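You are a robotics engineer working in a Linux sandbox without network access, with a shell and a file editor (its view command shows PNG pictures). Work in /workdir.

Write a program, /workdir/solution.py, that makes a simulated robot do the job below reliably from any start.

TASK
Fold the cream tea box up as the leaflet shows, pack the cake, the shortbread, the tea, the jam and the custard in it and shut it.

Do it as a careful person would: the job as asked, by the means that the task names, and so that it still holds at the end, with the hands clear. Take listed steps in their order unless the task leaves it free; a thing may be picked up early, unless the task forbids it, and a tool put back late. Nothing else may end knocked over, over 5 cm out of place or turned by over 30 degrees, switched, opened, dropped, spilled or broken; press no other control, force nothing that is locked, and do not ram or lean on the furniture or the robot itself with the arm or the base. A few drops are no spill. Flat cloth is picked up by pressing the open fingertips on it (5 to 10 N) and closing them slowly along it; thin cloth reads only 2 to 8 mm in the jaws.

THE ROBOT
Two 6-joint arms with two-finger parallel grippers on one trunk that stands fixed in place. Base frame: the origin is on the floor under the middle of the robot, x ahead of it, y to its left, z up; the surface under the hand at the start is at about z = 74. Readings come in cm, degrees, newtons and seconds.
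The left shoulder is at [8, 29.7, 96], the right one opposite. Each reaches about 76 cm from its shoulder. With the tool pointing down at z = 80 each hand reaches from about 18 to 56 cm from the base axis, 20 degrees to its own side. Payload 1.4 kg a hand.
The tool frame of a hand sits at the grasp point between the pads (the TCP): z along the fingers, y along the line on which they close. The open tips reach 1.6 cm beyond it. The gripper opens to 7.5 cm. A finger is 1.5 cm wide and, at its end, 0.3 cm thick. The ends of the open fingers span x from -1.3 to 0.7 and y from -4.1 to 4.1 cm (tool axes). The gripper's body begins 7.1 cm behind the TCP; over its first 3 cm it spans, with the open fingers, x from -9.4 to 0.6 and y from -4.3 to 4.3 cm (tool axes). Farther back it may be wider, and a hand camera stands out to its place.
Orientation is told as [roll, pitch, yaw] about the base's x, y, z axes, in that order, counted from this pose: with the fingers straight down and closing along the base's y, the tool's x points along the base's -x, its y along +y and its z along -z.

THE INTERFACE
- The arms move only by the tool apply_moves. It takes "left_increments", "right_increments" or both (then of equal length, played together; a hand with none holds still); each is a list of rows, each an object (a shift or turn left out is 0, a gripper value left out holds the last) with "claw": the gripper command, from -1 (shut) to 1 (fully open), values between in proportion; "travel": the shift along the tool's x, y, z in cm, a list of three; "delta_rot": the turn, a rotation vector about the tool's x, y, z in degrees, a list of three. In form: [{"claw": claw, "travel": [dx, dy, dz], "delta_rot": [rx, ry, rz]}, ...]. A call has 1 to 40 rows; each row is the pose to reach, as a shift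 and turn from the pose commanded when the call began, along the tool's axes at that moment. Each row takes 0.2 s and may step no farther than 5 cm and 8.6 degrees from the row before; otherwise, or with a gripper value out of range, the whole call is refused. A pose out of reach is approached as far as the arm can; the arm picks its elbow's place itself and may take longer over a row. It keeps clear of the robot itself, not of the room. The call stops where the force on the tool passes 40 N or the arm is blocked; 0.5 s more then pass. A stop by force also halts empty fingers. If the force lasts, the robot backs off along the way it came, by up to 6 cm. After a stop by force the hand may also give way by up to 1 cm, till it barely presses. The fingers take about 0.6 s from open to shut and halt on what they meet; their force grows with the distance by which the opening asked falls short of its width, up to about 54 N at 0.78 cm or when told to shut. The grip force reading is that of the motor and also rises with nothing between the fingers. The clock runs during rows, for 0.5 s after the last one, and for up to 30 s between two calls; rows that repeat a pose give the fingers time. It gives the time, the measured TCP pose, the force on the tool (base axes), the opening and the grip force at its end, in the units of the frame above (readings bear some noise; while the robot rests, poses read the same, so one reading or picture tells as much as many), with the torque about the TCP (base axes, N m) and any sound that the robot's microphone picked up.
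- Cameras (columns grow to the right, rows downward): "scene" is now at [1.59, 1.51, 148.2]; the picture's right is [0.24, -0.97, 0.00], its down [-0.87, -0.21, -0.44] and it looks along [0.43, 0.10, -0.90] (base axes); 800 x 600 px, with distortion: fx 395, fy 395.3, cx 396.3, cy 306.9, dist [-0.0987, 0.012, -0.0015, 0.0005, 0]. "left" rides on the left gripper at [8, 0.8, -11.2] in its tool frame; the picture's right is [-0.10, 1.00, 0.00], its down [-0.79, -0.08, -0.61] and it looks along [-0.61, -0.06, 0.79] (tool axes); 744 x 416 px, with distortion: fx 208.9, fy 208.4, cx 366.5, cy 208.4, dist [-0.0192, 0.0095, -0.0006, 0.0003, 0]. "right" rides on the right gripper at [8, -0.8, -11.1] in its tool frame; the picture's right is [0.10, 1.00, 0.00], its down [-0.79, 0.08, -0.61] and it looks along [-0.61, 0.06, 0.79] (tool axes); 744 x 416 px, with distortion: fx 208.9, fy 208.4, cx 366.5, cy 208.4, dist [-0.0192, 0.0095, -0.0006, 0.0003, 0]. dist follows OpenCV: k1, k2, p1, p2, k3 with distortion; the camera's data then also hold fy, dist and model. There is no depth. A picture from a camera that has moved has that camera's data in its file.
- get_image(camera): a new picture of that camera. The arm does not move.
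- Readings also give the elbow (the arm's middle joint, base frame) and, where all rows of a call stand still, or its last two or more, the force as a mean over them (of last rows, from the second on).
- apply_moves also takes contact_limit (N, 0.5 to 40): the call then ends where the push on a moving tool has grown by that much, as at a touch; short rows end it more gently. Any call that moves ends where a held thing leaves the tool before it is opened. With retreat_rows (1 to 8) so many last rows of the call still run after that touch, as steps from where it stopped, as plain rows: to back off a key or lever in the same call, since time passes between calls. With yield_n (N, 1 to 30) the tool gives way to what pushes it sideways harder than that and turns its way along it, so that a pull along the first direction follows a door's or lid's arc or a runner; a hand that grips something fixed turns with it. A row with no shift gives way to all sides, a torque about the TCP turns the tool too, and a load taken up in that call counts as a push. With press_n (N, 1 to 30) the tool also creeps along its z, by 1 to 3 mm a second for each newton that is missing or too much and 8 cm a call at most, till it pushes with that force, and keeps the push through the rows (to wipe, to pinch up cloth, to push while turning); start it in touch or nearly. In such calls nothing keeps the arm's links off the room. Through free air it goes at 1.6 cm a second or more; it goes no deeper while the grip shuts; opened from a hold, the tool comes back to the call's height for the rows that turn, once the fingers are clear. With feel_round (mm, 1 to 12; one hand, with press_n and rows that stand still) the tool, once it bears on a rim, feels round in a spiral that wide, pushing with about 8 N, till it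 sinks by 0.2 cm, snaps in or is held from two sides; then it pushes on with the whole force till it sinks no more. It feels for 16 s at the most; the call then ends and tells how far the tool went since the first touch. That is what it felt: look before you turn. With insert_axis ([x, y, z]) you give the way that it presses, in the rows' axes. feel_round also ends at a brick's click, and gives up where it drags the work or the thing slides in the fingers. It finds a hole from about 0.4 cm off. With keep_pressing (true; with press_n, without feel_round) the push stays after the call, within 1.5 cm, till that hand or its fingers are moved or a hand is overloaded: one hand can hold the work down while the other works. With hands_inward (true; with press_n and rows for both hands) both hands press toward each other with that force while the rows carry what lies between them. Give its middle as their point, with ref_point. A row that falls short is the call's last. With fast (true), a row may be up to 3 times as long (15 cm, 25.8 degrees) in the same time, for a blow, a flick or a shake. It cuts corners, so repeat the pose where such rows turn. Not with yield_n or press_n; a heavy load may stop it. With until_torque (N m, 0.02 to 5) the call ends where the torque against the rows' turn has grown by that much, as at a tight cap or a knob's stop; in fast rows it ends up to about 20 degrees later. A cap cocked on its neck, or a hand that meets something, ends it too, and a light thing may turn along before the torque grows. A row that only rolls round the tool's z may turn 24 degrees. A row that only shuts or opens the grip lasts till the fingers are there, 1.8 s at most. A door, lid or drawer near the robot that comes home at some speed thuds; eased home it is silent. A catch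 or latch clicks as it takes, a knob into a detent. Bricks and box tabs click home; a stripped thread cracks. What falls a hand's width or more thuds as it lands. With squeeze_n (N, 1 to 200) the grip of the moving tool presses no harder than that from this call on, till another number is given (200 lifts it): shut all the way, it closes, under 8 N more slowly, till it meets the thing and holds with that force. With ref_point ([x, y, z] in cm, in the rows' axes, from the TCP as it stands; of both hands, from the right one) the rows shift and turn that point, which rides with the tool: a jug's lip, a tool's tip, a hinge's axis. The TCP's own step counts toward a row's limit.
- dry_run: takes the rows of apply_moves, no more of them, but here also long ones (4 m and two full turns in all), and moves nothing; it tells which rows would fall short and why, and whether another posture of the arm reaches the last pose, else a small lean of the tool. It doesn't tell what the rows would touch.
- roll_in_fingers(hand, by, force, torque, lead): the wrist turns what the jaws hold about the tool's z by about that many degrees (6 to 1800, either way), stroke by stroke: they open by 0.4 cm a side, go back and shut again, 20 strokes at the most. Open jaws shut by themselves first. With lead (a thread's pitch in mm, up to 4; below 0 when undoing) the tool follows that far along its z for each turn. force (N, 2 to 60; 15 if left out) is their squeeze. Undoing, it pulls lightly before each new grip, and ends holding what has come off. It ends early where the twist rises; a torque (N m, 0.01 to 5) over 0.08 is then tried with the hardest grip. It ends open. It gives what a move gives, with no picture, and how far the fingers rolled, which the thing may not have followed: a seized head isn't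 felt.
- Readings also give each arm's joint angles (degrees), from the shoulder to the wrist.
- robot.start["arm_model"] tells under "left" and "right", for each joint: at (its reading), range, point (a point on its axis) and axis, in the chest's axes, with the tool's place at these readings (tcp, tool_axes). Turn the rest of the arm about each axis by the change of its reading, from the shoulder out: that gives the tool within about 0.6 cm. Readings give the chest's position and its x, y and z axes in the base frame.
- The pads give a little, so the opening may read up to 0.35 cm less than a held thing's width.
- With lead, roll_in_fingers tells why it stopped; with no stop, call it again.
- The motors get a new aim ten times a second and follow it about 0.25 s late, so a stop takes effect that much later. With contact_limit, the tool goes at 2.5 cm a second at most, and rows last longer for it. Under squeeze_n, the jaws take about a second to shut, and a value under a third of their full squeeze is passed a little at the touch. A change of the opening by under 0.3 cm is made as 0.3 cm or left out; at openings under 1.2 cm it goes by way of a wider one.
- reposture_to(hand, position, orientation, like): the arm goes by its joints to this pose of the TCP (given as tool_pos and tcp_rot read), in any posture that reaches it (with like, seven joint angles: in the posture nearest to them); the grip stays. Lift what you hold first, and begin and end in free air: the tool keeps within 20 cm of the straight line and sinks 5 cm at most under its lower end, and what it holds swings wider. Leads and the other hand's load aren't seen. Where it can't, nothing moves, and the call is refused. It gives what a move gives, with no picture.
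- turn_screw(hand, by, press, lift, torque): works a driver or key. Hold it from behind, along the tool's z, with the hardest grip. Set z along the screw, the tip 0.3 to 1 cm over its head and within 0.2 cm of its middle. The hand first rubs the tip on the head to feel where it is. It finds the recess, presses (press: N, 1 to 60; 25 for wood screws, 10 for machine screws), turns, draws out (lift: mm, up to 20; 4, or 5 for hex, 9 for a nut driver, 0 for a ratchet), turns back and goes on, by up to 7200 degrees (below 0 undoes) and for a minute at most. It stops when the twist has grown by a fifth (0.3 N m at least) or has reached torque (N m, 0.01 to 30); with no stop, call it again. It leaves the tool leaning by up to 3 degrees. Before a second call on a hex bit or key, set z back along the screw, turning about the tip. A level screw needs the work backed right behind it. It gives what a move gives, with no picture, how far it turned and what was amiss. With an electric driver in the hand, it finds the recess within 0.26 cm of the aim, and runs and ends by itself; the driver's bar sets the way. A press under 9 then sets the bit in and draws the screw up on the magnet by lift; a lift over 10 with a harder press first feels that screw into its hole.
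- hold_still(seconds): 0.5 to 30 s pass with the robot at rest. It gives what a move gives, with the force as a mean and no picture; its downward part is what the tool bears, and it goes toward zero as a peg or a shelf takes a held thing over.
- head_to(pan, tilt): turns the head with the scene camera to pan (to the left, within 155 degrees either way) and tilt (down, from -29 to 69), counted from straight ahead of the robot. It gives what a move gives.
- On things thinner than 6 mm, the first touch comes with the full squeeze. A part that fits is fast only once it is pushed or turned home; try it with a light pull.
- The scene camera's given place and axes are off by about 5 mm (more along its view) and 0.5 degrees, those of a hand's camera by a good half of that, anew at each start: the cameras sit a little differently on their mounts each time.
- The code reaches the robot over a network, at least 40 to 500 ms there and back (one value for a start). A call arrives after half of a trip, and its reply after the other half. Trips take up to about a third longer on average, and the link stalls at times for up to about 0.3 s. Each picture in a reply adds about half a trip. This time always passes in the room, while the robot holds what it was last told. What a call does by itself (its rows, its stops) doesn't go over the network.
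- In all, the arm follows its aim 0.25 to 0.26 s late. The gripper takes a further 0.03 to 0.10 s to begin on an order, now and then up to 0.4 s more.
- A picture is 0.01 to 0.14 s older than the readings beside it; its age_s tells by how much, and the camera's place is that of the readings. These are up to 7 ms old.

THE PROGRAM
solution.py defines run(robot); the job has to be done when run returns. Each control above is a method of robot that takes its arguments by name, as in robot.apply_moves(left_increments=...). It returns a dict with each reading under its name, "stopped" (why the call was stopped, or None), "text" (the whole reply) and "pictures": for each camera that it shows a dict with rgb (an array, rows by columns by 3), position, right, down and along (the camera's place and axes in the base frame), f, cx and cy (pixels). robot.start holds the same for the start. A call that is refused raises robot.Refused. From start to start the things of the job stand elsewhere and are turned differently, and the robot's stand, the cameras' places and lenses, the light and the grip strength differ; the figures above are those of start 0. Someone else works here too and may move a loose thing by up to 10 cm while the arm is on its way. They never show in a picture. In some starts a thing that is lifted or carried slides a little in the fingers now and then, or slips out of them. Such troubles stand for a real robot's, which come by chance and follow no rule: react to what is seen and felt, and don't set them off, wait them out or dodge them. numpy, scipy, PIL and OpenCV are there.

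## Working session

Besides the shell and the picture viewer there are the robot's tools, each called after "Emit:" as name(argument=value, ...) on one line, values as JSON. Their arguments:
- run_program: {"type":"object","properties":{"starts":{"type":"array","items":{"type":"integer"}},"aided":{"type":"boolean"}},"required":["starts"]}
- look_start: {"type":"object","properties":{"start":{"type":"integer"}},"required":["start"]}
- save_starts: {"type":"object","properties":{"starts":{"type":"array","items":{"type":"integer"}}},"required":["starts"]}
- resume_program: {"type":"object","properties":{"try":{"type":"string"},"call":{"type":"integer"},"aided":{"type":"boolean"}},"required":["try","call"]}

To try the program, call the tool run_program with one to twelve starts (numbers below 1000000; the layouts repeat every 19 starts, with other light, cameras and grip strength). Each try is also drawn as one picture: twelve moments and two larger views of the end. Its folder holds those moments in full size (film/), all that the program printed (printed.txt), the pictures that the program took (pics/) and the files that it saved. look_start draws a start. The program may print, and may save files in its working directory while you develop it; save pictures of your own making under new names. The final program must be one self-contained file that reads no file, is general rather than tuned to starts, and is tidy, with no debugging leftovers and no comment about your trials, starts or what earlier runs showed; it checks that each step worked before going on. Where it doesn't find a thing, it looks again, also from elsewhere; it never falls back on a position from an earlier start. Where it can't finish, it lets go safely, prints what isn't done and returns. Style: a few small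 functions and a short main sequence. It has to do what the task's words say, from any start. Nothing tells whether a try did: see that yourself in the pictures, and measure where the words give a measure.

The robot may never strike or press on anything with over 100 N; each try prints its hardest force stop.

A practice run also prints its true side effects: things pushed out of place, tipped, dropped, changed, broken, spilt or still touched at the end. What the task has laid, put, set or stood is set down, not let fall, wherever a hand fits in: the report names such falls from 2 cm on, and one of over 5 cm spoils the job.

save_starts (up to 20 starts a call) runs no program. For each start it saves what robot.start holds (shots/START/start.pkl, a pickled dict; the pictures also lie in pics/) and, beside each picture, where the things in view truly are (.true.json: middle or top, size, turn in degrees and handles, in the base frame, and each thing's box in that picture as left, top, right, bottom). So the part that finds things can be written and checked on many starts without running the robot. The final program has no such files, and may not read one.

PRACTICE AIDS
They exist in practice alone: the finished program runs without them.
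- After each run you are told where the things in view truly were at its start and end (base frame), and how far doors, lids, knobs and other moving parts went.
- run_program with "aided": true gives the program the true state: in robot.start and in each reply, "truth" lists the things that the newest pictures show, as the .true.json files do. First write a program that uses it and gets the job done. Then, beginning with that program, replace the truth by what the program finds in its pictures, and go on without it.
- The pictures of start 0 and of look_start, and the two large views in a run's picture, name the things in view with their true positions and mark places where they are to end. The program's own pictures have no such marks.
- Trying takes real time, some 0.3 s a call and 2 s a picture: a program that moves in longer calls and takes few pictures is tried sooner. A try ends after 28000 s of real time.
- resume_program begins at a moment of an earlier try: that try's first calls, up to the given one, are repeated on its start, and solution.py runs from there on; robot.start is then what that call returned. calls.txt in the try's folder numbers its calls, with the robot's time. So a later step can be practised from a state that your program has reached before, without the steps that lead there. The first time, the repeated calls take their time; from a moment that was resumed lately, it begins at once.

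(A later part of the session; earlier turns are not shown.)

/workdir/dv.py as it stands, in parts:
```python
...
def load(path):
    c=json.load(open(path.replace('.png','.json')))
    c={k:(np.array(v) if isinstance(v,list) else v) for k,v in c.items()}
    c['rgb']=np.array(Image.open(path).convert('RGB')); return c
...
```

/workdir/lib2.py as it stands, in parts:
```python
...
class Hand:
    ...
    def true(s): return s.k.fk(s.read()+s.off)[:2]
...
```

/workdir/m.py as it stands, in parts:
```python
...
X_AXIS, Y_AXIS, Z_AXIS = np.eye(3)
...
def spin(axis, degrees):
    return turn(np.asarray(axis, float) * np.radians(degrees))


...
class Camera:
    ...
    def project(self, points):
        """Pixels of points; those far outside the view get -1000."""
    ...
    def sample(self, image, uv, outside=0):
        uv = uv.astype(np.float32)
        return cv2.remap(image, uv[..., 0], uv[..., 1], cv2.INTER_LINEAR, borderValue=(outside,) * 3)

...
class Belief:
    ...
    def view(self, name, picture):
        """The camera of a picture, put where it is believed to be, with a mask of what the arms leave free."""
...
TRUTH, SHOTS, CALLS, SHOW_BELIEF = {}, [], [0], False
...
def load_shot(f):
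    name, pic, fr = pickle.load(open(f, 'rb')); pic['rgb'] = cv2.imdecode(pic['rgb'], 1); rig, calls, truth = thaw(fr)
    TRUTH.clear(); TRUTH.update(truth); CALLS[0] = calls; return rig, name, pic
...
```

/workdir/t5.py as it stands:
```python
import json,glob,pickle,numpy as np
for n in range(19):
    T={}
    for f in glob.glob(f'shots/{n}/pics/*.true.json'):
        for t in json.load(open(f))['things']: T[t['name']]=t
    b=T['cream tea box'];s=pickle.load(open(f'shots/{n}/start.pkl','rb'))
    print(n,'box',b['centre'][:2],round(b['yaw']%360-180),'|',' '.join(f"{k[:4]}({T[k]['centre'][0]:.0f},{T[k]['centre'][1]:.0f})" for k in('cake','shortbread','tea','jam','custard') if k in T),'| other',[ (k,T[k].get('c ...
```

```bash
cd /workdir; for f in e2 e3 e4 e5 e6 e7 e8 e10 e16; do echo "## $f"; cat ex/$f.py; done; cat t10.py t11.py; python3 t5.py
```

```text
## e2
def probe(rig, hand, y, heading, opening):
    w = Way(np.array([33, y, 74.]), frame(DOWN, spin(Z_AXIS, heading) @ X_AXIS))
    rows = [(w.shifted(-.5 * k * X_AXIS).tcp(), w.axes, opening) for k in range(38)]
    hi = w.shifted(12 * Z_AXIS)
    r = rig.robot.dry_run(**{hand.side + '_increments': hand.increments([(hi.tcp(), hi.axes, opening)] + rows)})
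    print(hand.side, y, heading, r['text'][:330].replace('\n', ' / '))

def stroke(rig, hand, name, along, side, tilt=35, press=22, grip=10):
    _, point, out, outline = BLANK.PANELS[name]
    L = ((np.array(outline) - point) @ out).max() if name != 'inner' else 4.97
    B = rig.belief.box()[1]; u = B @ [*out, 0]; side = B @ [*side, 0]
    crease = rig.spot(*(np.array(point) + along), CARD / 2)
    t0 = np.radians(rig.belief.angle(name)); flat = t0 < .1
    d = min(OPEN - L * np.cos(t0) - .8, 5.5)
    I = crease - d * u + Z_AXIS * CARD / 2
    Q = lambda rho: frame(u * np.sin(rho) + DOWN * np.cos(rho), side)
    f = -np.sign(Q(0)[:, 1] @ u)
    def pose(rho, w, cw=None, F=press): return Way(I, Q(rho), w if cw is None else cw, np.array([0, f * w / 2, 1.6])).pressing(F)
    def show(t):
        w = float(hand.reading('opening')); a = [hand.where([0, k * f * w / 2, 1.6]) - rig.spot(*(np.array(point) + along)) for k in (1, -1)]
        print('  ', t, 'in', np.array([a[0] @ u, a[0][2]]), 'out', np.array([a[1] @ u, a[1][2]]), 'F', hand.reading('wrist_force'), 'w', w, hand.reading('gripper_force'), end=' '); state(rig)
    r0 = -.04 if flat else 0
    rig.go(hand, pose(r0, OPEN, F=0).shifted(1.2 * Z_AXIS), 2 + L * np.sin(t0)); rig.settle(hand); show(f'hover d={d:.2f}')
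    def both(w, cw): return Way(I + u * (w / 2 - 1), Q(r0), cw, np.array([0, f, 1.6])).pressing(24)
    rig.move(hand, [pose(r0, OPEN, F=0), both(OPEN, OPEN) if flat else pose(r0, OPEN)], 1, 1); show('down')
    w0 = d + L * np.cos(t0)
    if flat: rig.move(hand, [both(w0 - .6, w0 - .7)], 1, 2, squeeze_n=35)
    else: rig.move(hand, [pose(0, w0, w0 - .5)], 1, 2, squeeze_n=grip)
    show('shut')
    e0 = np.arctan2(L * np.sin(t0), w0) - r0; ways = []; t = t0
    while True:
        t += np.radians(5); e = np.array([d + L * np.cos(t), L * np.sin(t) - (.3 if flat else 0)])
        rho = np.arctan2(e[1], e[0]) - (0 if flat else e0)
        if rho > np.radians(tilt): break
        w = e @ [np.cos(rho), np.sin(rho)]; last = rho, t
        ways.append(pose(rho, w, w - 1))
    rho, t = last
    rig.move(hand, ways, 1.5, 1, squeeze_n=grip); show(f'roll {np.degrees(rho):.0f} th {np.degrees(t):.0f}')
    if not flat:
        ts = np.arange(t, rho + np.radians(85), np.radians(10))
        ws = d * np.cos(rho) + L * np.cos(ts - rho) + .3
        for k in range(1, len(ws), 2):
            rig.move(hand, [pose(rho, w, w - .6) for w in ws[k:k + 2]], 1.5, 1); w = float(hand.reading('opening')); show(f'slide th {np.degrees(ts[k:k+2][-1]):.0f}')
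            if w > ws[k:k + 2][-1] + .5: break
    rig.move(hand, [pose(rho, OPEN)], 1.5, 1); show('open')
    rig.move(hand, [pose(0, OPEN, F=0).shifted(.5 * Z_AXIS)], 1.5)
    rig.move(hand, [pose(0, OPEN, F=0).shifted(6.5 * Z_AXIS)]); rig.picture(hand.side); show('up')

def run(robot):
    rig = begin(robot); R = rig.right
    for y in (-35, -13):
        for heading in (-90, -120, -60, 180): probe(rig, R, y, heading, OPEN)
    probe(rig, R, -13, -90, 0)
    for k in range(4):
        stroke(rig, R, 'right side', (0, -1), (0, -1))
        cam = rig.picture('right'); rig.belief.loosen(Belief.POSE, [.7, .7, .03]); rig.belief.expect('right side', tang('right side'), 1); print(rig.belief.fit([cam])); state(rig)
    mark(rig, 'side')
## e3
def relook(rig, hand):
    cam = rig.picture(hand.side); rig.belief.loosen(Belief.POSE, [.5, .5, .02])
    for n in BLANK.NAMES[1:]:
        if tang(n) is not None: rig.belief.expect(n, tang(n), 1)
    print('fit', rig.belief.fit([cam]), end=' '); state(rig)

def run(robot):
    rig = begin(robot); L, R = rig.left, rig.right
    w = Way(rig.spot(0, -3, CARD), frame(DOWN, rig.belief.box()[1] @ -Y_AXIS), OPEN)
    press(rig, R, w, 16); tips(rig, R, 'press')
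    d = np.array([-3., 0, 0]); F = -16 * Z_AXIS + 7 * unit(d)
    rig.move(R, [w._replace(force=F), w.shifted(d)._replace(force=F)], 1); tips(rig, R, 'dragged')
    release(rig, R); rig.belief.x[0] -= 3; rig.belief.loosen(Belief.POSE, [1, 1, .03]); relook(rig, R)
    rig.go(R, Way(rig.spot(5, -12, 8), w.axes, OPEN)); hold(rig, L, -2.5, 12.5, -X_AXIS, -25); tips(rig, L, 'hold')
    for name in ('left side', 'right side'):
        c = Crease(rig, name, (0, -4.5), -Y_AXIS)
        pry(rig, R, c); tips(rig, R, 'pried')
        crease_over(rig, R, c, np.radians(max(10, tang(name))), np.radians(170))
        relook(rig, R)
    mark(rig, 'sides')
## e4
import re
def run(robot):
    rig = begin(robot); L, R = rig.left, rig.right; rng = np.random.default_rng(0); out = []
    def pose(hand, p):
        o = hand.outward(p); ax = frame(DOWN, spin(Z_AXIS, rng.uniform(-95, 95)) @ -o)
        v = unit(np.r_[rng.normal(size=2), 0] + np.cross(DOWN, o) * .8)
        return Way(p, spin(v, rng.uniform(0, 40)) @ ax)
    while len(out) < 330:
        a = pose(L, np.array([rng.uniform(28, 46), rng.uniform(-5, 14), rng.uniform(74, 82)]))
        b = pose(R, a.point * [1, 1, 0] + [rng.uniform(-14, 14), -36, rng.uniform(74, 82)])
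        if b.point[0] < 28: continue
        qa = L.solve(a); ways = [b.shifted(k * Y_AXIS) for k in range(34)]; qb = [R.solve(w) for w in ways]
        n = next((i for i, q in enumerate(qb) if q is None), 34)
        if qa is None or n < 26: continue
        qb = qb[:n]
        r = robot.dry_run(left_increments=L.increments([(*L.chain.forward(qa)[:2], 0)] * n), right_increments=R.increments([(*R.chain.forward(q)[:2], 0) for q in qb]))
        out.append((qa, qb, r['text']))
        if len(out) < 8: print(r['text'][:500])
    pickle.dump(out, open('probe.pkl', 'wb'))
## e5
def trial(rig, hand, name, along, cam, N, back, sq, step=5, top=45):
    c = Crease(rig, name, along, cam); L = c.length; span = back + L
    def show(t):
        w = float(hand.reading('opening')); a = [hand.where([0, k * c.outer * w / 2, 1.6]) - c.origin + [0, 0, .15] for k in (-1, 1)]
        F = hand.reading('wrist_force'); r = np.degrees(np.arcsin(rig.belief.arm(hand.side)[1][:, 2] @ c.out))
        print(f'  {t:8s} in', np.array([a[0] @ c.out, a[0][2]]), 'out', np.array([a[1] @ c.out, a[1][2]]), f'roll {r:.1f} F', np.array([F @ c.out, F[2]]), 'w', w, hand.reading('gripper_force'), 'th', tang(name), tpose()[:2])
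    print(name, N, back, sq)
    g0 = min(OPEN, span + 1.3)
    press(rig, hand, c.way((g0 / 2 - .5 - back - .2, 0), g0, -1 / g0, -0.04), 20, 7); show('down')
    for rep in range(2):
        gap = span - 0.4
        rig.move(hand, [c.way((gap / 2 - .5 - back, 0), gap, -1 / gap, -0.04, (0, -20))], 1, 2, squeeze_n=200); show('shut')
        while hand.reading('gripper_force') < sq and gap > span - 1.4:
            gap -= .31; rig.move(hand, [hand.aimed()._replace(opening=gap).pressing(20)], 1, 1); show('more')
        g = float(hand.reading('opening')); ways = []
        for a in np.arange(5, top + 1, 5):
            ways.append(c.way((-back, CARD / 2), g, -1, np.radians(a * .85 - 2.3), (0, -N))._replace(opening=gap))
            if a % step == 0:
                rig.move(hand, ways, 1.5); ways = []; show(f'{a:.0f}')
                if hand.reading('gripper_force') < 1 and tang(name) < a - 15: break
        rig.move(hand, [c.way((-back, CARD / 2), g0, -1, np.radians(a * .85 - 2.3), (0, -N)), c.way((g0 / 2 - .5 - back - .2, 0), g0, -1 / g0, -0.04, (0, -20))], 1.5, 1); show('again')
        span = back + L * np.cos(np.radians(tang(name)))
    release(rig, hand); show('end')

def run(robot):
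    rig = begin(robot); L, R = rig.left, rig.right
    trial(rig, R, 'flap', (0, 0), -X_AXIS, 20, 1., 10, 15)
    trial(rig, R, 'right wing', (0, -23), -Y_AXIS, 20, 1., 10, 15)
    trial(rig, R, 'right side', (0, -2), -Y_AXIS, 20, 1., 10, 15)
    trial(rig, R, 'left wing', (0, -23), -Y_AXIS, 20, 1., 10, 15)
## e6
def run(robot):
    rig = begin(robot); L, R = rig.left, rig.right
    for h in (L, R):
        h.sag, h.trim = np.zeros(6), np.zeros(6); resync(rig, h)
    for name in ('left side', 'right side'):
        pry(rig, R, Crease(rig, name, (0, -2), -Y_AXIS)); cheat(rig); state(rig, name)
    pry(rig, R, Crease(rig, 'inner', (-2.3, 0), -X_AXIS), 1.3); cheat(rig); state(rig, 'inner')
    rig.go(R, leaning(R, rig.spot(0, -12, 8), -Y_AXIS, OPEN), 8)
    mark(rig, 'pried')
    hold(rig, L, -2.5, 11, -20)
    for name in ('left side', 'right side'):
        crease_over(rig, R, Crease(rig, name, (0, -4.5), -Y_AXIS), np.radians(max(15, tang(name))), np.radians(172)); cheat(rig)
    mark(rig, 'sides')
    for s in (1, -1):
        fold_ear(rig, R, s, -1, 155); cheat(rig)
    release(rig, L, 9)
    rig.go(L, leaning(L, rig.spot(0, 16, 9), -X_AXIS), 9)
    hold(rig, R, -2.5, -4.5, 27)
    for s in (1, -1):
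        fold_ear(rig, L, s, 1, 155); cheat(rig)
    mark(rig, 'ears')
    roll_front(rig, L)
    mark(rig, 'pinch')
## e7
def run(robot):
    rig = begin(robot); L, R = rig.left, rig.right
    rng = np.random.default_rng(1)
    for hand, ys in ((R, (-20, 0)), (L, (2, 16))):
        for k in range(7):
            p = rig.spot(rng.uniform(-12, 12), rng.uniform(*ys), 6)
            cam = -X_AXIS if k % 2 or hand is L else -Y_AXIS
            rig.go(hand, leaning(hand, p, cam), 9)
            for j in range(7):
                d = unit(rng.normal(size=3) * [1, 1, .6]) * rng.choice([.5, 1.5, 3])
                q = hand.aimed().point + d; q[2] = np.clip(q[2], TABLE + 3, TABLE + 9)
                rig.move(hand, [leaning(hand, q, cam)], rng.choice([.5, 1, 2.5]))
        park(rig, hand)
## e8
def run(robot):
    rig = begin(robot); L, R = rig.left, rig.right
    fold_ear(rig, R, 1, -1, 3); cheat(rig)
    fold_ear(rig, R, -1, -1, 3); cheat(rig)
    release(rig, L, 9)
    rig.go(L, leaning(L, rig.spot(0, 16, 9), -X_AXIS), 9)
    hold(rig, R, -2.5, -4.5, 27)
    for s in (1, -1):
        fold_ear(rig, L, s, 1, 1); cheat(rig)
    mark(rig, 'ears')
    roll_front(rig, L)
    mark(rig, 'pinch')
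## e10
def run(robot):
    rig = begin(robot); L, R = rig.left, rig.right
    hold(rig, L, -2.5, 11, -20)
    for name, secs in (('left side', 30), ('right side', 120)):
        t = time.time()
        crease_over(rig, R, Crease(rig, name, (0, -4.5), -Y_AXIS), np.radians(max(15, tang(name))), np.radians(160), secs); cheat(rig)
        print('real', time.time() - t)
    rig.move(R, [R.aimed().shifted(-8 * Y_AXIS + Z_AXIS)])
    mark(rig, 'sides')
    for k in range(4):
        rig.wait(30); rig.move(R, [R.aimed()]); state(rig, 'wait')
## e16
def run(robot):
    rig = begin(robot); L, R = rig.left, rig.right
    cheat(rig)
    release(rig, L, 9); hold(rig, L, -2.5, 0, -20)
    lift_lid(rig, R)
    release(rig, L, 9); park(rig, R); rig.belief.note(rig.robot.head_to(pan=14., tilt=64.))
    for name, treat in TREATS.items():
        t = TRUTH[name]; pose = np.r_[t['centre'][:2] + rig.offset[:2], np.radians(t['yaw'])]
        pick(rig, L, treat, pose)
        put(rig, L, treat, leaning(L, rig.spot(*treat.berth, CARD + GRASP_HEIGHT), -rig.belief.box()[1][:, 0]))
    peek(rig, 'left'); cheat(rig); state(rig)
    rig.go(R, Crease(rig, 'back', (0, 0), -X_AXIS).way((22, 16), 0, 0, 0), 16)
    back_up(rig, L); tips(rig, L, 'stop')
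    mark(rig, 'backed')
    shut_lid(rig, R)
    rig.move(L, [L.aimed().shifted(3 * Y_AXIS)])
    park(rig, R, L); peek(rig, 'scene'); state(rig); rig.wait(20); peek(rig, 'scene')
    mark(rig, 'shut')
from m import *
import glob,sys
tiles=[]
for d in sorted(glob.glob('runs/062_*')):
    f=sorted(glob.glob(d+'/shot_*scene.pkl'))[0];rig,name,pic=load_shot(f);c=rig.belief.view(name,pic)
    x,y=np.mgrid[85:5:-.22,55:-55:-.22]
    im=c.sample(c.rgb,c.project(np.stack([x,y,np.full(x.shape,74.)],-1))).copy()
    P=lambda x,y:(int((55-y)/.22),int((85-x)/.22))
    for xx in range(10,85,10): cv2.line(im,P(xx,55),P(xx,52),(0,255,255),1);cv2.putText(im,str(xx),P(xx,52),0,.35,(0,255,255))
    for xx in (50,60): cv2.line(im,P(xx,20),P(xx,-45),(0,255,255),1)
    cv2.putText(im,d[-7:],(40,20),0,.6,(255,255,0),2);tiles.append(im)
Image.fromarray(np.vstack([np.hstack(tiles[i:i+3]) for i in range(0,6,3)])).save('v/a.png')
from m import *
import glob,sys
N=['cake','shortbread','tea','jam','custard'];rows=[]
for d in sorted(glob.glob('runs/062_*')):
    fs=sorted(glob.glob(d+'/shot_*left.pkl'))[-5:];row=[]
    rig,name,pic=load_shot(sorted(glob.glob(d+'/shot_*scene.pkl'))[0]);c=rig.belief.view(name,pic);T=dict(TRUTH)
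    lg=np.log(c.smooth);ch=np.stack([lg[...,0]-lg[...,1],lg[...,1]-lg[...,2],lg[...,1]],-1)
    wood=np.median(c.sample(ch,c.project(np.stack([*np.mgrid[30:60:1.,8:30:1.],np.full((30,22),74.)],-1))).reshape(-1,3),0)
    o=[]
    for n in N:
        uv=c.project(np.array(T[n]['centre'])+[0,0,1]).astype(int);row.append(cv2.resize(c.rgb[uv[1]-28:uv[1]+28,uv[0]-22:uv[0]+22],(110,140),interpolation=cv2.INTER_CUBIC))
        o.append(np.median(ch[uv[1]-6:uv[1]+7,uv[0]-6:uv[0]+7].reshape(-1,3),0)-wood)
    print(d[-7:],'scene wood',wood,*o)
    o=[]
    for n,f in zip(N,fs):
        rig,name,pic=load_shot(f);c=rig.belief.view(name,pic);uv=c.project(np.array(TRUTH[n]['centre'])+[0,0,1]).astype(int)
        row.append(cv2.getRectSubPix(c.rgb,(180,140),(float(uv[0]),float(uv[1]+10))))
        lg=np.log(c.smooth);ch=np.stack([lg[...,0]-lg[...,1],lg[...,1]-lg[...,2],lg[...,1]],-1);w=np.median(ch[60:200,200:540].reshape(-1,3),0)
        o.append(np.median(ch[uv[1]-14:uv[1]+15,uv[0]-14:uv[0]+15].reshape(-1,3),0)-w)
    print('        hand  wood',w,*o)
    rows.append(np.hstack(row))
print([(n,T[n].get('size')) for n in N])
Image.fromarray(np.vstack(rows)).save('v/a.png')
0 box [34.6, -9.9] 27 | cake(31,30) shor(33,18) tea(41,28) jam(34,39) cust(21,15) | other [] [30. 26. 95.] [27.  2. 95.]
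1 box [33.1, -22.9] -3 | cake(52,-2) shor(37,24) tea(22,8) jam(32,8) cust(42,1) | other [] [32.  9. 95.] [ 29. -16. 100.]
2 box [42.8, -23.3] -8 | cake(35,21) shor(27,10) tea(55,6) jam(44,3) cust(27,-1) | other [] [ 26.   9. 102.] [ 35. -17.  95.]
3 box [38.4, -22.6] 19 | cake(43,6) shor(47,23) tea(32,3) jam(26,11) cust(58,-11) | other [] [31. 11. 95.] [ 33. -21.  95.]
4 box [32.5, -9.1] -33 | cake(25,30) shor(47,20) tea(26,16) jam(38,18) cust(43,36) | other [] [ 28.  28. 101.] [27. -4. 95.]
5 box [45.4, -21.0] -48 | cake(55,7) shor(32,4) tea(40,20) jam(49,20) cust(70,7) | other [] [29. 17. 98.] [ 31. -12.  95.]
6 box [41.8, -16.9] -5 | cake(59,16) shor(54,6) tea(47,19) jam(38,13) cust(51,12) | other [] [35. 18. 95.] [ 30. -14.  98.]
7 box [48.2, -12.0] -4 | cake(52,27) shor(62,10) tea(34,15) jam(43,13) cust(32,23) | other [] [ 28.  18. 100.] [ 32. -10.  95.]
8 box [34.8, -15.5] 5 | cake(54,5) shor(43,30) tea(55,31) jam(40,22) cust(35,14) | other [] [35. 28. 97.] [ 26.  -6. 101.]
9 box [39.3, -10.7] -3 | cake(24,32) shor(31,14) tea(48,36) jam(53,17) cust(44,19) | other [] [35. 28. 95.] [27. -5. 95.]
10 box [44.5, -21.6] 7 | cake(54,15) shor(63,8) tea(48,7) jam(37,3) cust(38,12) | other [] [ 27.  45. 100.] [ 35. -18.  95.]
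11 box [40.7, -27.3] -16 | cake(35,7) shor(57,3) tea(31,-3) jam(40,17) cust(49,2) | other [] [29. 43. 99.] [ 31. -24.  99.]
12 box [35.7, -11.5] 6 | cake(28,20) shor(48,17) tea(39,19) jam(27,11) cust(57,2) | other [] [34. 21. 95.] [ 28. -43.  98.]
13 box [41.0, -4.9] 31 | cake(55,13) shor(64,21) tea(34,24) jam(47,28) cust(49,36) | other [] [32. 23. 95.] [27. -1. 95.]
14 box [31.5, -12.4] -5 | cake(49,10) shor(47,31) tea(26,16) jam(36,19) cust(32,31) | other [] [ 28.  18. 101.] [26. -7. 99.]
15 box [36.2, -4.6] -17 | cake(42,21) shor(23,20) tea(53,18) jam(60,24) cust(37,30) | other [] [33. 33. 95.] [27. -6. 95.]
16 box [28.1, -14.9] -6 | cake(55,18) shor(38,11) tea(22,13) jam(34,18) cust(32,30) | other [] [32. 24. 98.] [32. -8. 95.]
17 box [45.8, -20.6] -22 | cake(56,10) shor(46,27) tea(26,2) jam(27,14) cust(36,16) | other [] [29. 16. 98.] [ 32. -10.  98.]
18 box [45.8, -19.4] 6 | cake(56,14) shor(35,22) tea(48,10) jam(47,28) cust(36,12) | other [] [33. 21. 95.] [ 27.  -4. 100.]
```

```bash
cd /workdir; ls runs | tail -12; ls runs/062_start16 | head -40; ls shots/0 shots/0/pics; python3 t10.py; cat fake.py col.py
```

```text
056_start9
057_start9
058_start9
059_start9
060_start9
061_start9
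062_start10
062_start14
062_start16
062_start3
062_start4
062_start5
calls.txt
film
film.png
mark_touchleft.pkl
mark_touchright.pkl
pics
printed.txt
shot_0005_scene.pkl
shot_0007_right.pkl
shot_0009_right.pkl
shot_0011_right.pkl
shot_0013_right.pkl
shot_0025_left.pkl
shot_0027_left.pkl
shot_0029_left.pkl
shot_0039_left.pkl
shot_0041_left.pkl
shot_0043_left.pkl
shot_0045_left.pkl
shot_0047_left.pkl
solution.py
track.log
shots/0:
pics
start.pkl

shots/0/pics:
000_left.json
000_left.png
000_left.true.json
000_right.json
000_right.png
000_right.true.json
000_scene.json
000_scene.png
000_scene.true.json
"""Kinematic stand-in for the robot: checks row limits and reach."""
from m import *
class Fake:
    class Refused(Exception): pass
    def __init__(s,start):
        s.start=start;s.ch={k:Chain(start,k) for k in('left','right')}
        s.q={k:np.radians(start[k+'_joint angles'])[Chain.JOINTS] for k in s.ch};s.cmd={k:s.ch[k].forward(s.q[k])[:2] for k in s.ch};s.w={k:7.5 for k in s.ch};s.t=0;s.hook=None
    def reply(s):
        r=dict(stopped=None,text='',clock=s.t)
        for k in s.ch:
            p,R=s.ch[k].forward(s.q[k])[:2];r[k+'_tool_pos']=p;r[k+'_tcp_rot']=Rotation.from_matrix(R@np.diag([-1,1,-1])).as_euler('xyz',degrees=True)
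            r[k+'_joint angles']=np.insert(np.degrees(s.q[k]),2,0);r[k+'_opening']=s.w[k];r[k+'_gripper_force']=0;r[k+'_wrist_force']=np.zeros(3);r[k+'_moment']=np.zeros(3)
        return r
    def apply_moves(s,**kw):
        base=dict(s.cmd);rows={k:kw[k+'_increments'] for k in s.ch if k+'_increments' in kw};n=len(list(rows.values())[0]);assert n<=40
        for i in range(n):
            for k in rows:
                w=rows[k][i];p=base[k][0]+base[k][1]@w['travel'];R=base[k][1]@turn(np.radians(w['delta_rot']))
                assert np.linalg.norm(p-s.cmd[k][0])<5 and np.degrees(np.linalg.norm(rotvec_of(R.T@s.cmd[k][1])))<8.6
                s.cmd[k]=p,R;s.q[k],e=s.ch[k].inverse(p,R,s.q[k],0);s.w[k]=(w['claw']+1)*3.75
                if e>.1: print('  fake: miss',k,e,p)
            s.t+=.2
            if s.hook: s.hook(s)
        s.t+=.7;return s.reply()
    def reposture_to(s,hand,position,orientation):
        s.cmd[hand]=np.array(position),tool_axes(orientation);s.q[hand]=s.ch[hand].inverse(*s.cmd[hand],s.q[hand],0)[0];return s.reply()
    def hold_still(s,seconds): s.t+=seconds;return s.reply()
    def head_to(s,**kw): return s.reply()
    def get_image(s,camera): return dict(pictures=s.start['pictures'])
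"""distances between the arms' parts (development only)"""
from m import *
def gjk(A,B):
    v=A.mean(0)-B.mean(0);S=np.zeros((0,3))
    from scipy.optimize import nnls
    for _ in range(25):
        w=A[(A@v).argmin()]-B[(B@v).argmax()]
        if len(S) and v@v-v@w<1e-3*(v@v)+1e-6: break
        S=np.vstack([S,w]);l=nnls(np.vstack([S.T,1e3*np.ones(len(S))]),np.r_[0,0,0,1e3])[0];v=l@S;S=S[l>0]
        if v@v<1e-6: return 0.
    return np.sqrt(v@v)
def parts(chain,q,opening=7.5):
    t,R,P,A=chain.forward(q);H=[p@R.T+t for p in hand_shape(opening)]
    j5=P[4]-A[4]*((P[4]-t)@A[4]-(np.array([-4.4,0,-16.6])@R.T)@A[4])
    return dict(f1=H[0],r1=H[1],f2=H[2],r2=H[3],body=H[4],neck=H[5],cam=H[6],wrist=np.array([j5,P[3]]),j5=np.array([P[4],j5]),j4=np.array([P[3]-3*A[3],P[3]+3*A[3]]),fore=np.array([P[2],P[3]]))
RAD=dict(f1=.3,r1=.6,f2=.3,r2=.6,body=.8,neck=.8,cam=0,wrist=3.5,j5=5.2,j4=4.2,fore=4.2)
BEAM=block((-7,13.3),(-42,42),(81,87.5))
def clearance(chains,q,w):
    a,b=(parts(chains[k],q[k],w[k]) for k in('left','right'));best=(99,'')
    for i in a:
        for j in b:
            if np.linalg.norm(a[i].mean(0)-b[j].mean(0))<26: best=min(best,(round(gjk(a[i],b[j])-RAD[i]-RAD[j],1),f'L.{i}-R.{j}'))
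    for k in chains:
        p=parts(chains[k],q[k],7.5)
        for i in('r1','r2','body','f1','f2'):
            if p[i][:,0].min()<20: best=min(best,(round(gjk(p[i],BEAM)-2.2,1),f'{k}.{i}-beam'))
        z=min(p[i][:,2].min() for i in('cam','body'))-TABLE
        if z<3: best=min(best,(round(z,1),f'{k}-table'))
    return best
def walls(belief,side,q,w,skip=()):
    rots,sh=belief.placed()[:2];p=parts(belief.chains[side],q+belief.joint_error(side),w);best=(99,'')
    for k,(n,v) in enumerate(BLANK.PANELS.items()):
        o=np.c_[np.array(v[3]),np.zeros(len(v[3]))]@rots[k].T+sh[k]
        if o[:,2].max()<TABLE+1 or n in skip: continue
        for i in('f1','f2','r1','r2','body','cam'): best=min(best,(round(gjk(p[i],o)-.15,1),f'{side}.{i}-{n}'))
    return best
```

View /workdir/v/a.png

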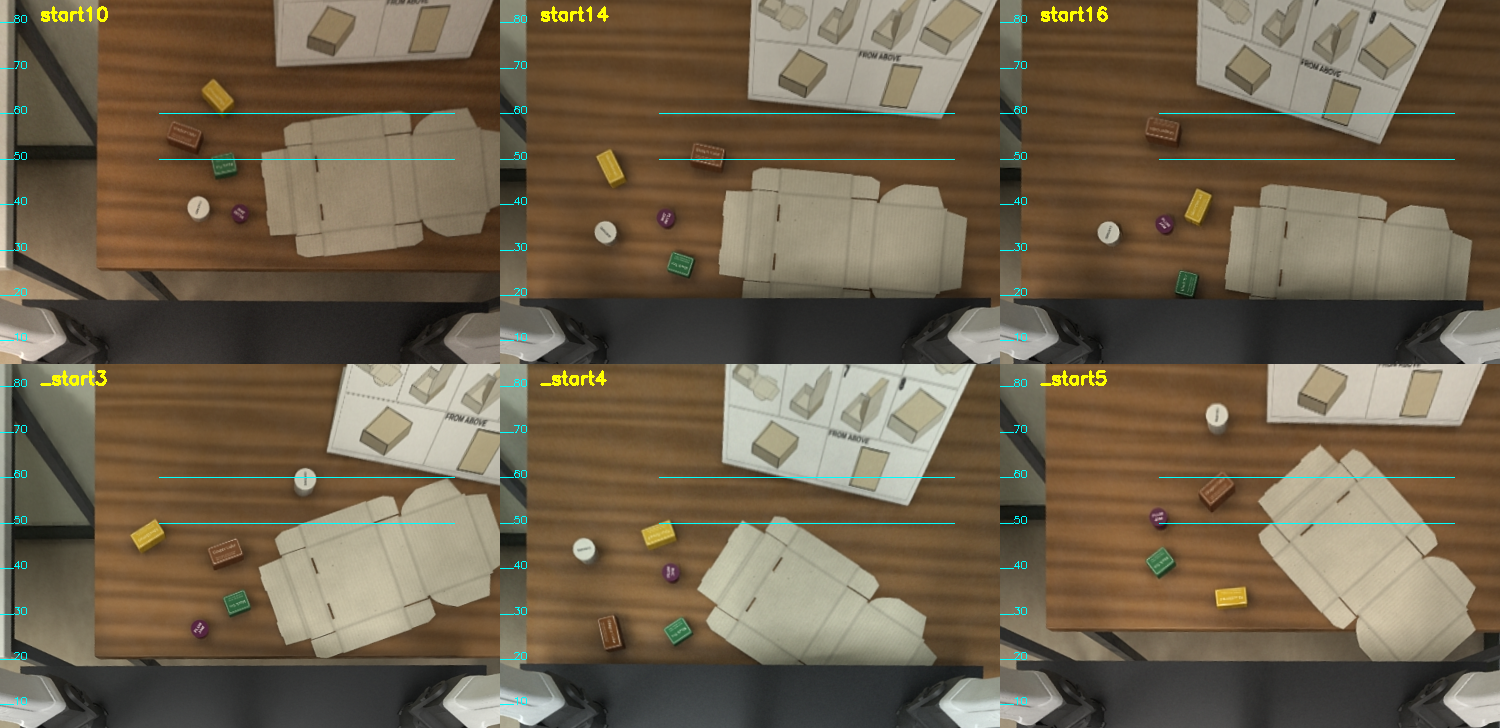

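```bash
cd /workdir; cat > t12.py <<'E'
from m import *
import glob,sys
rows=[]
for d in sorted(glob.glob('runs/062_*')):
    row=[]
    for f in (sorted(glob.glob(d+'/shot_*scene.pkl'))[0],sorted(glob.glob(d+'/shot_*left.pkl'))[-5]):
        rig,name,pic=load_shot(f);c=rig.belief.view(name,pic);t=TRUTH['cake']
        g=np.stack(np.mgrid[-5:5:.07,-6.5:6.5:.07],-1)[...,::-1]@spin(Z_AXIS,t['yaw'])[:2,:2].T+t['centre'][:2]
        im=c.sample(c.rgb.astype(np.float32),c.project(np.concatenate([g,np.full(g.shape[:2]+(1,),76.4)],-1)))+4
        lg=np.log(im);ch=np.stack([lg[...,0]-lg[...,1],lg[...,1]-lg[...,2],lg[...,1]],-1);ch-=np.median(ch,(0,1))
        G=lambda a:np.repeat(np.clip(128+a,0,255)[...,None],3,-1)
        row+=[np.clip(im*1.5,0,255),G(ch[...,0]*400),G(ch[...,1]*400),G(ch[...,2]*150)]
    rows.append(np.hstack(row))
Image.fromarray(np.vstack(rows).astype(np.uint8)).save('v/a.png')
E
python3 t12.py; cat shots/3/pics/000_scene.true.json | python3 -c "import json,sys; [print({k:v for k,v in t.items()}) for t in json.load(sys.stdin) if t['name'] in('cake','jam','leaflet') or 'leaf' in t['name']]"
```

```text
Traceback (most recent call last):
  File "<string>", line 1, in <module>
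    import json,sys; [print({k:v for k,v in t.items()}) for t in json.load(sys.stdin) if t['name'] in('cake','jam','leaflet') or 'leaf' in t['name']]
                                                                                         ~^^^^^^^^
TypeError: string indices must be integers, not 'str'
```

View /workdir/v/a.png

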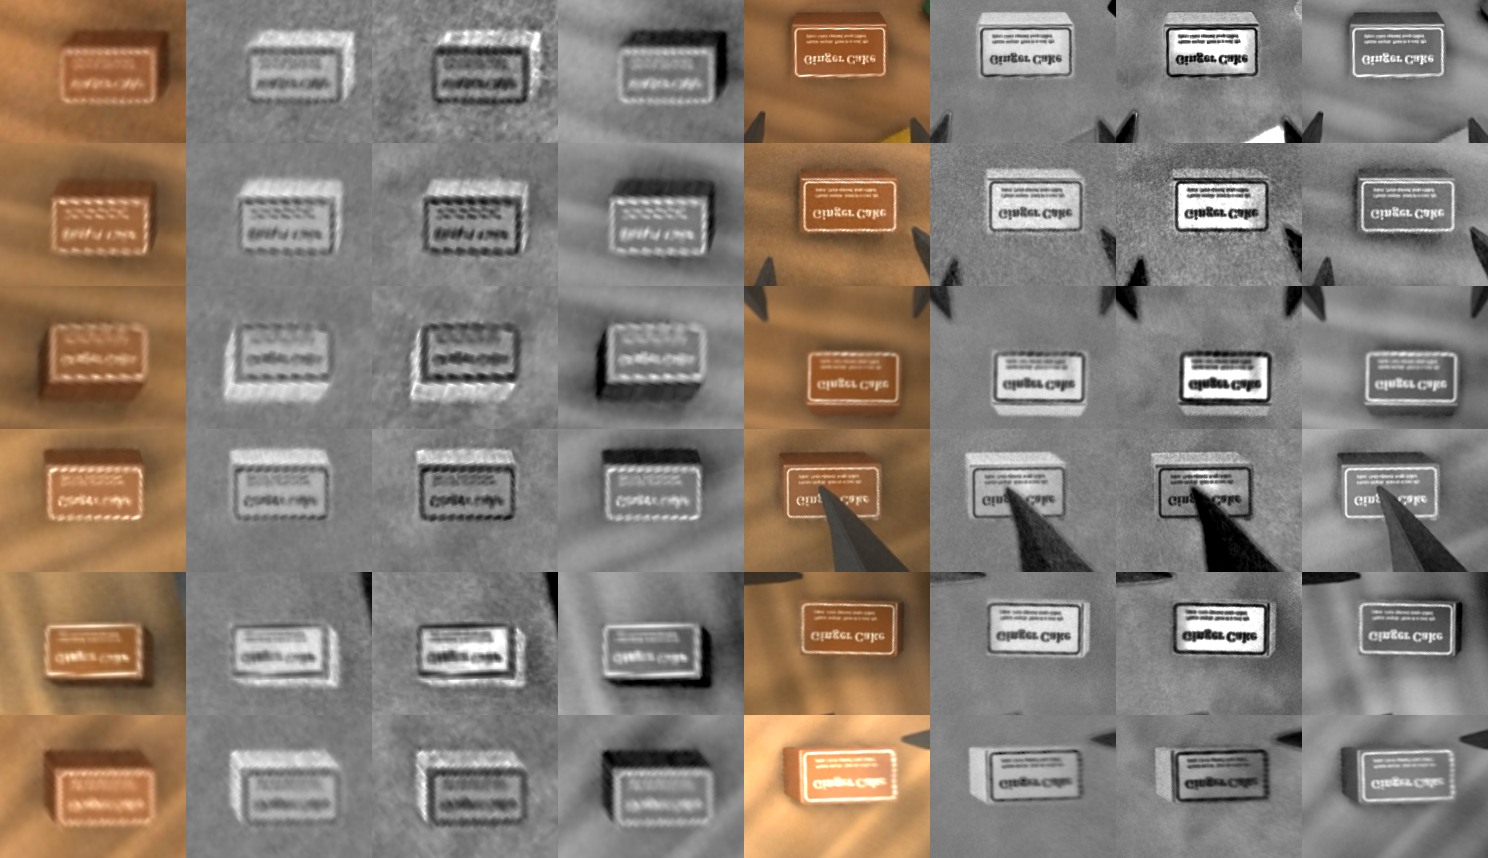

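```bash
cd /workdir; cat runs/*/printed.txt | grep '!!' | sed 's/^ *!! [0-9]* //' | sed 's/[0-9.]\+/N/g' | sort | uniq -c | sort -rn | cut -c1-420 | head -24; grep -h '!!' runs/061*/printed.txt | cut -c1-500; python3 -c "
import json;d=json.load(open('shots/4/pics/000_scene.true.json'));print(d.keys() if isinstance(d,dict) else '');
for k,v in d.items():
    print(k, str(v)[:100] if not isinstance(v,list) else [t for t in v if t['name'] in('cake','jam') or 'leaf' in t['name']])"
```

```text
     46 ["right hand out of reach, approached as far as the arm can: row N (row N: the arm would meet the robot's body; short by N cm and N degrees)"]
     14 ['right hand out of reach, approached as far as the arm can: row N (row N: the arm would meet the other arm; short by N cm and N degrees)']
      7 ['stops so far: N, the hardest at N N']
      6 ['stopped in row N (right hand): the force on the tool passed its limit at N N (the readings are from after the stop); the commanded pose is now the measured one']
      5 ['stopped in row N (left hand): the held thing left the tool; the commanded pose is now the measured one']
      4 ["right hand out of reach, approached as far as the arm can: row N (row N: the arm would meet the robot's body; short by N cm and N degrees)", "stopped in row N (right hand): the arm was blocked (hand on the robot's body); the commanded pose is now the measured one"]
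      3    !! ['left hand out of reach, approached as far as the arm can: row N (row N: the arm would meet the other arm; short by N cm and N degrees)']
      3    !! ["right hand out of reach, approached as far as the arm can: row N (row N: the arm would meet the robot's body; short by N cm and N degrees)"]
      2 ['stopped in row N (right hand): the held thing left the tool; the commanded pose is now the measured one']
      2 ['stopped in row N (left hand): the force on the tool passed its limit at N N (the readings are from after the stop); the commanded pose is now the measured one']
      2 ['left hand out of reach, approached as far as the arm can: row N (row N: the arm would meet the other arm; short by N cm and N degrees)']
      1 ['stops so far: N, the hardest at N N', 'stopped in row N (right hand): the force on the tool passed its limit at N N (the readings are from after the stop); the commanded pose is now the measured one']
      1 ['stopped in row N (right hand): the arm was blocked; the commanded pose is now the measured one']
      1 ['stopped in row N (right hand): the arm was blocked (hand on something outside); the commanded pose is now the measured one']
      1 ['right hand out of reach, approached as far as the arm can: row N (row N: joint N at its end (N is at the shoulder); short by N cm and N degrees)']
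      1 ['heard: click, click']
      1 ["stopped in row N (right hand): the arm was blocked (hand on the robot's body); the commanded pose is now the measured one"]
      1 ["right hand out of reach, approached as far as the arm can: row N (row N: the arm would meet the robot's body; short by N cm and N degrees)", 'stopped in row N (right hand): the force on the tool passed its limit at N N (the readings are from after the stop); the commanded pose is now the measured one']
      1    !! ['stopped in row N (right hand): the held thing left the tool; the commanded pose is now the measured one']
   !! 483 ['stopped in row 5 (left hand): the held thing left the tool; the commanded pose is now the measured one']
dict_keys(['time_s', 'things'])
time_s 0.0
things [{'name': 'cake', 'centre': [25.2, 30.5, 75.2], 'size': [7.0, 4.0, 2.4], 'yaw': -166.0, 'tilt': 0, 'foot_top_z': [74.0, 76.4], 'box': [245, 312, 270, 354]}, {'name': 'jam', 'centre': [38.4, 17.5, 75.0], 'size': [3.8, 3.8, 2.0], 'yaw': 0.0, 'tilt': 0, 'foot_top_z': [74.0, 76.0], 'box': [331, 269, 351, 290]}]
```

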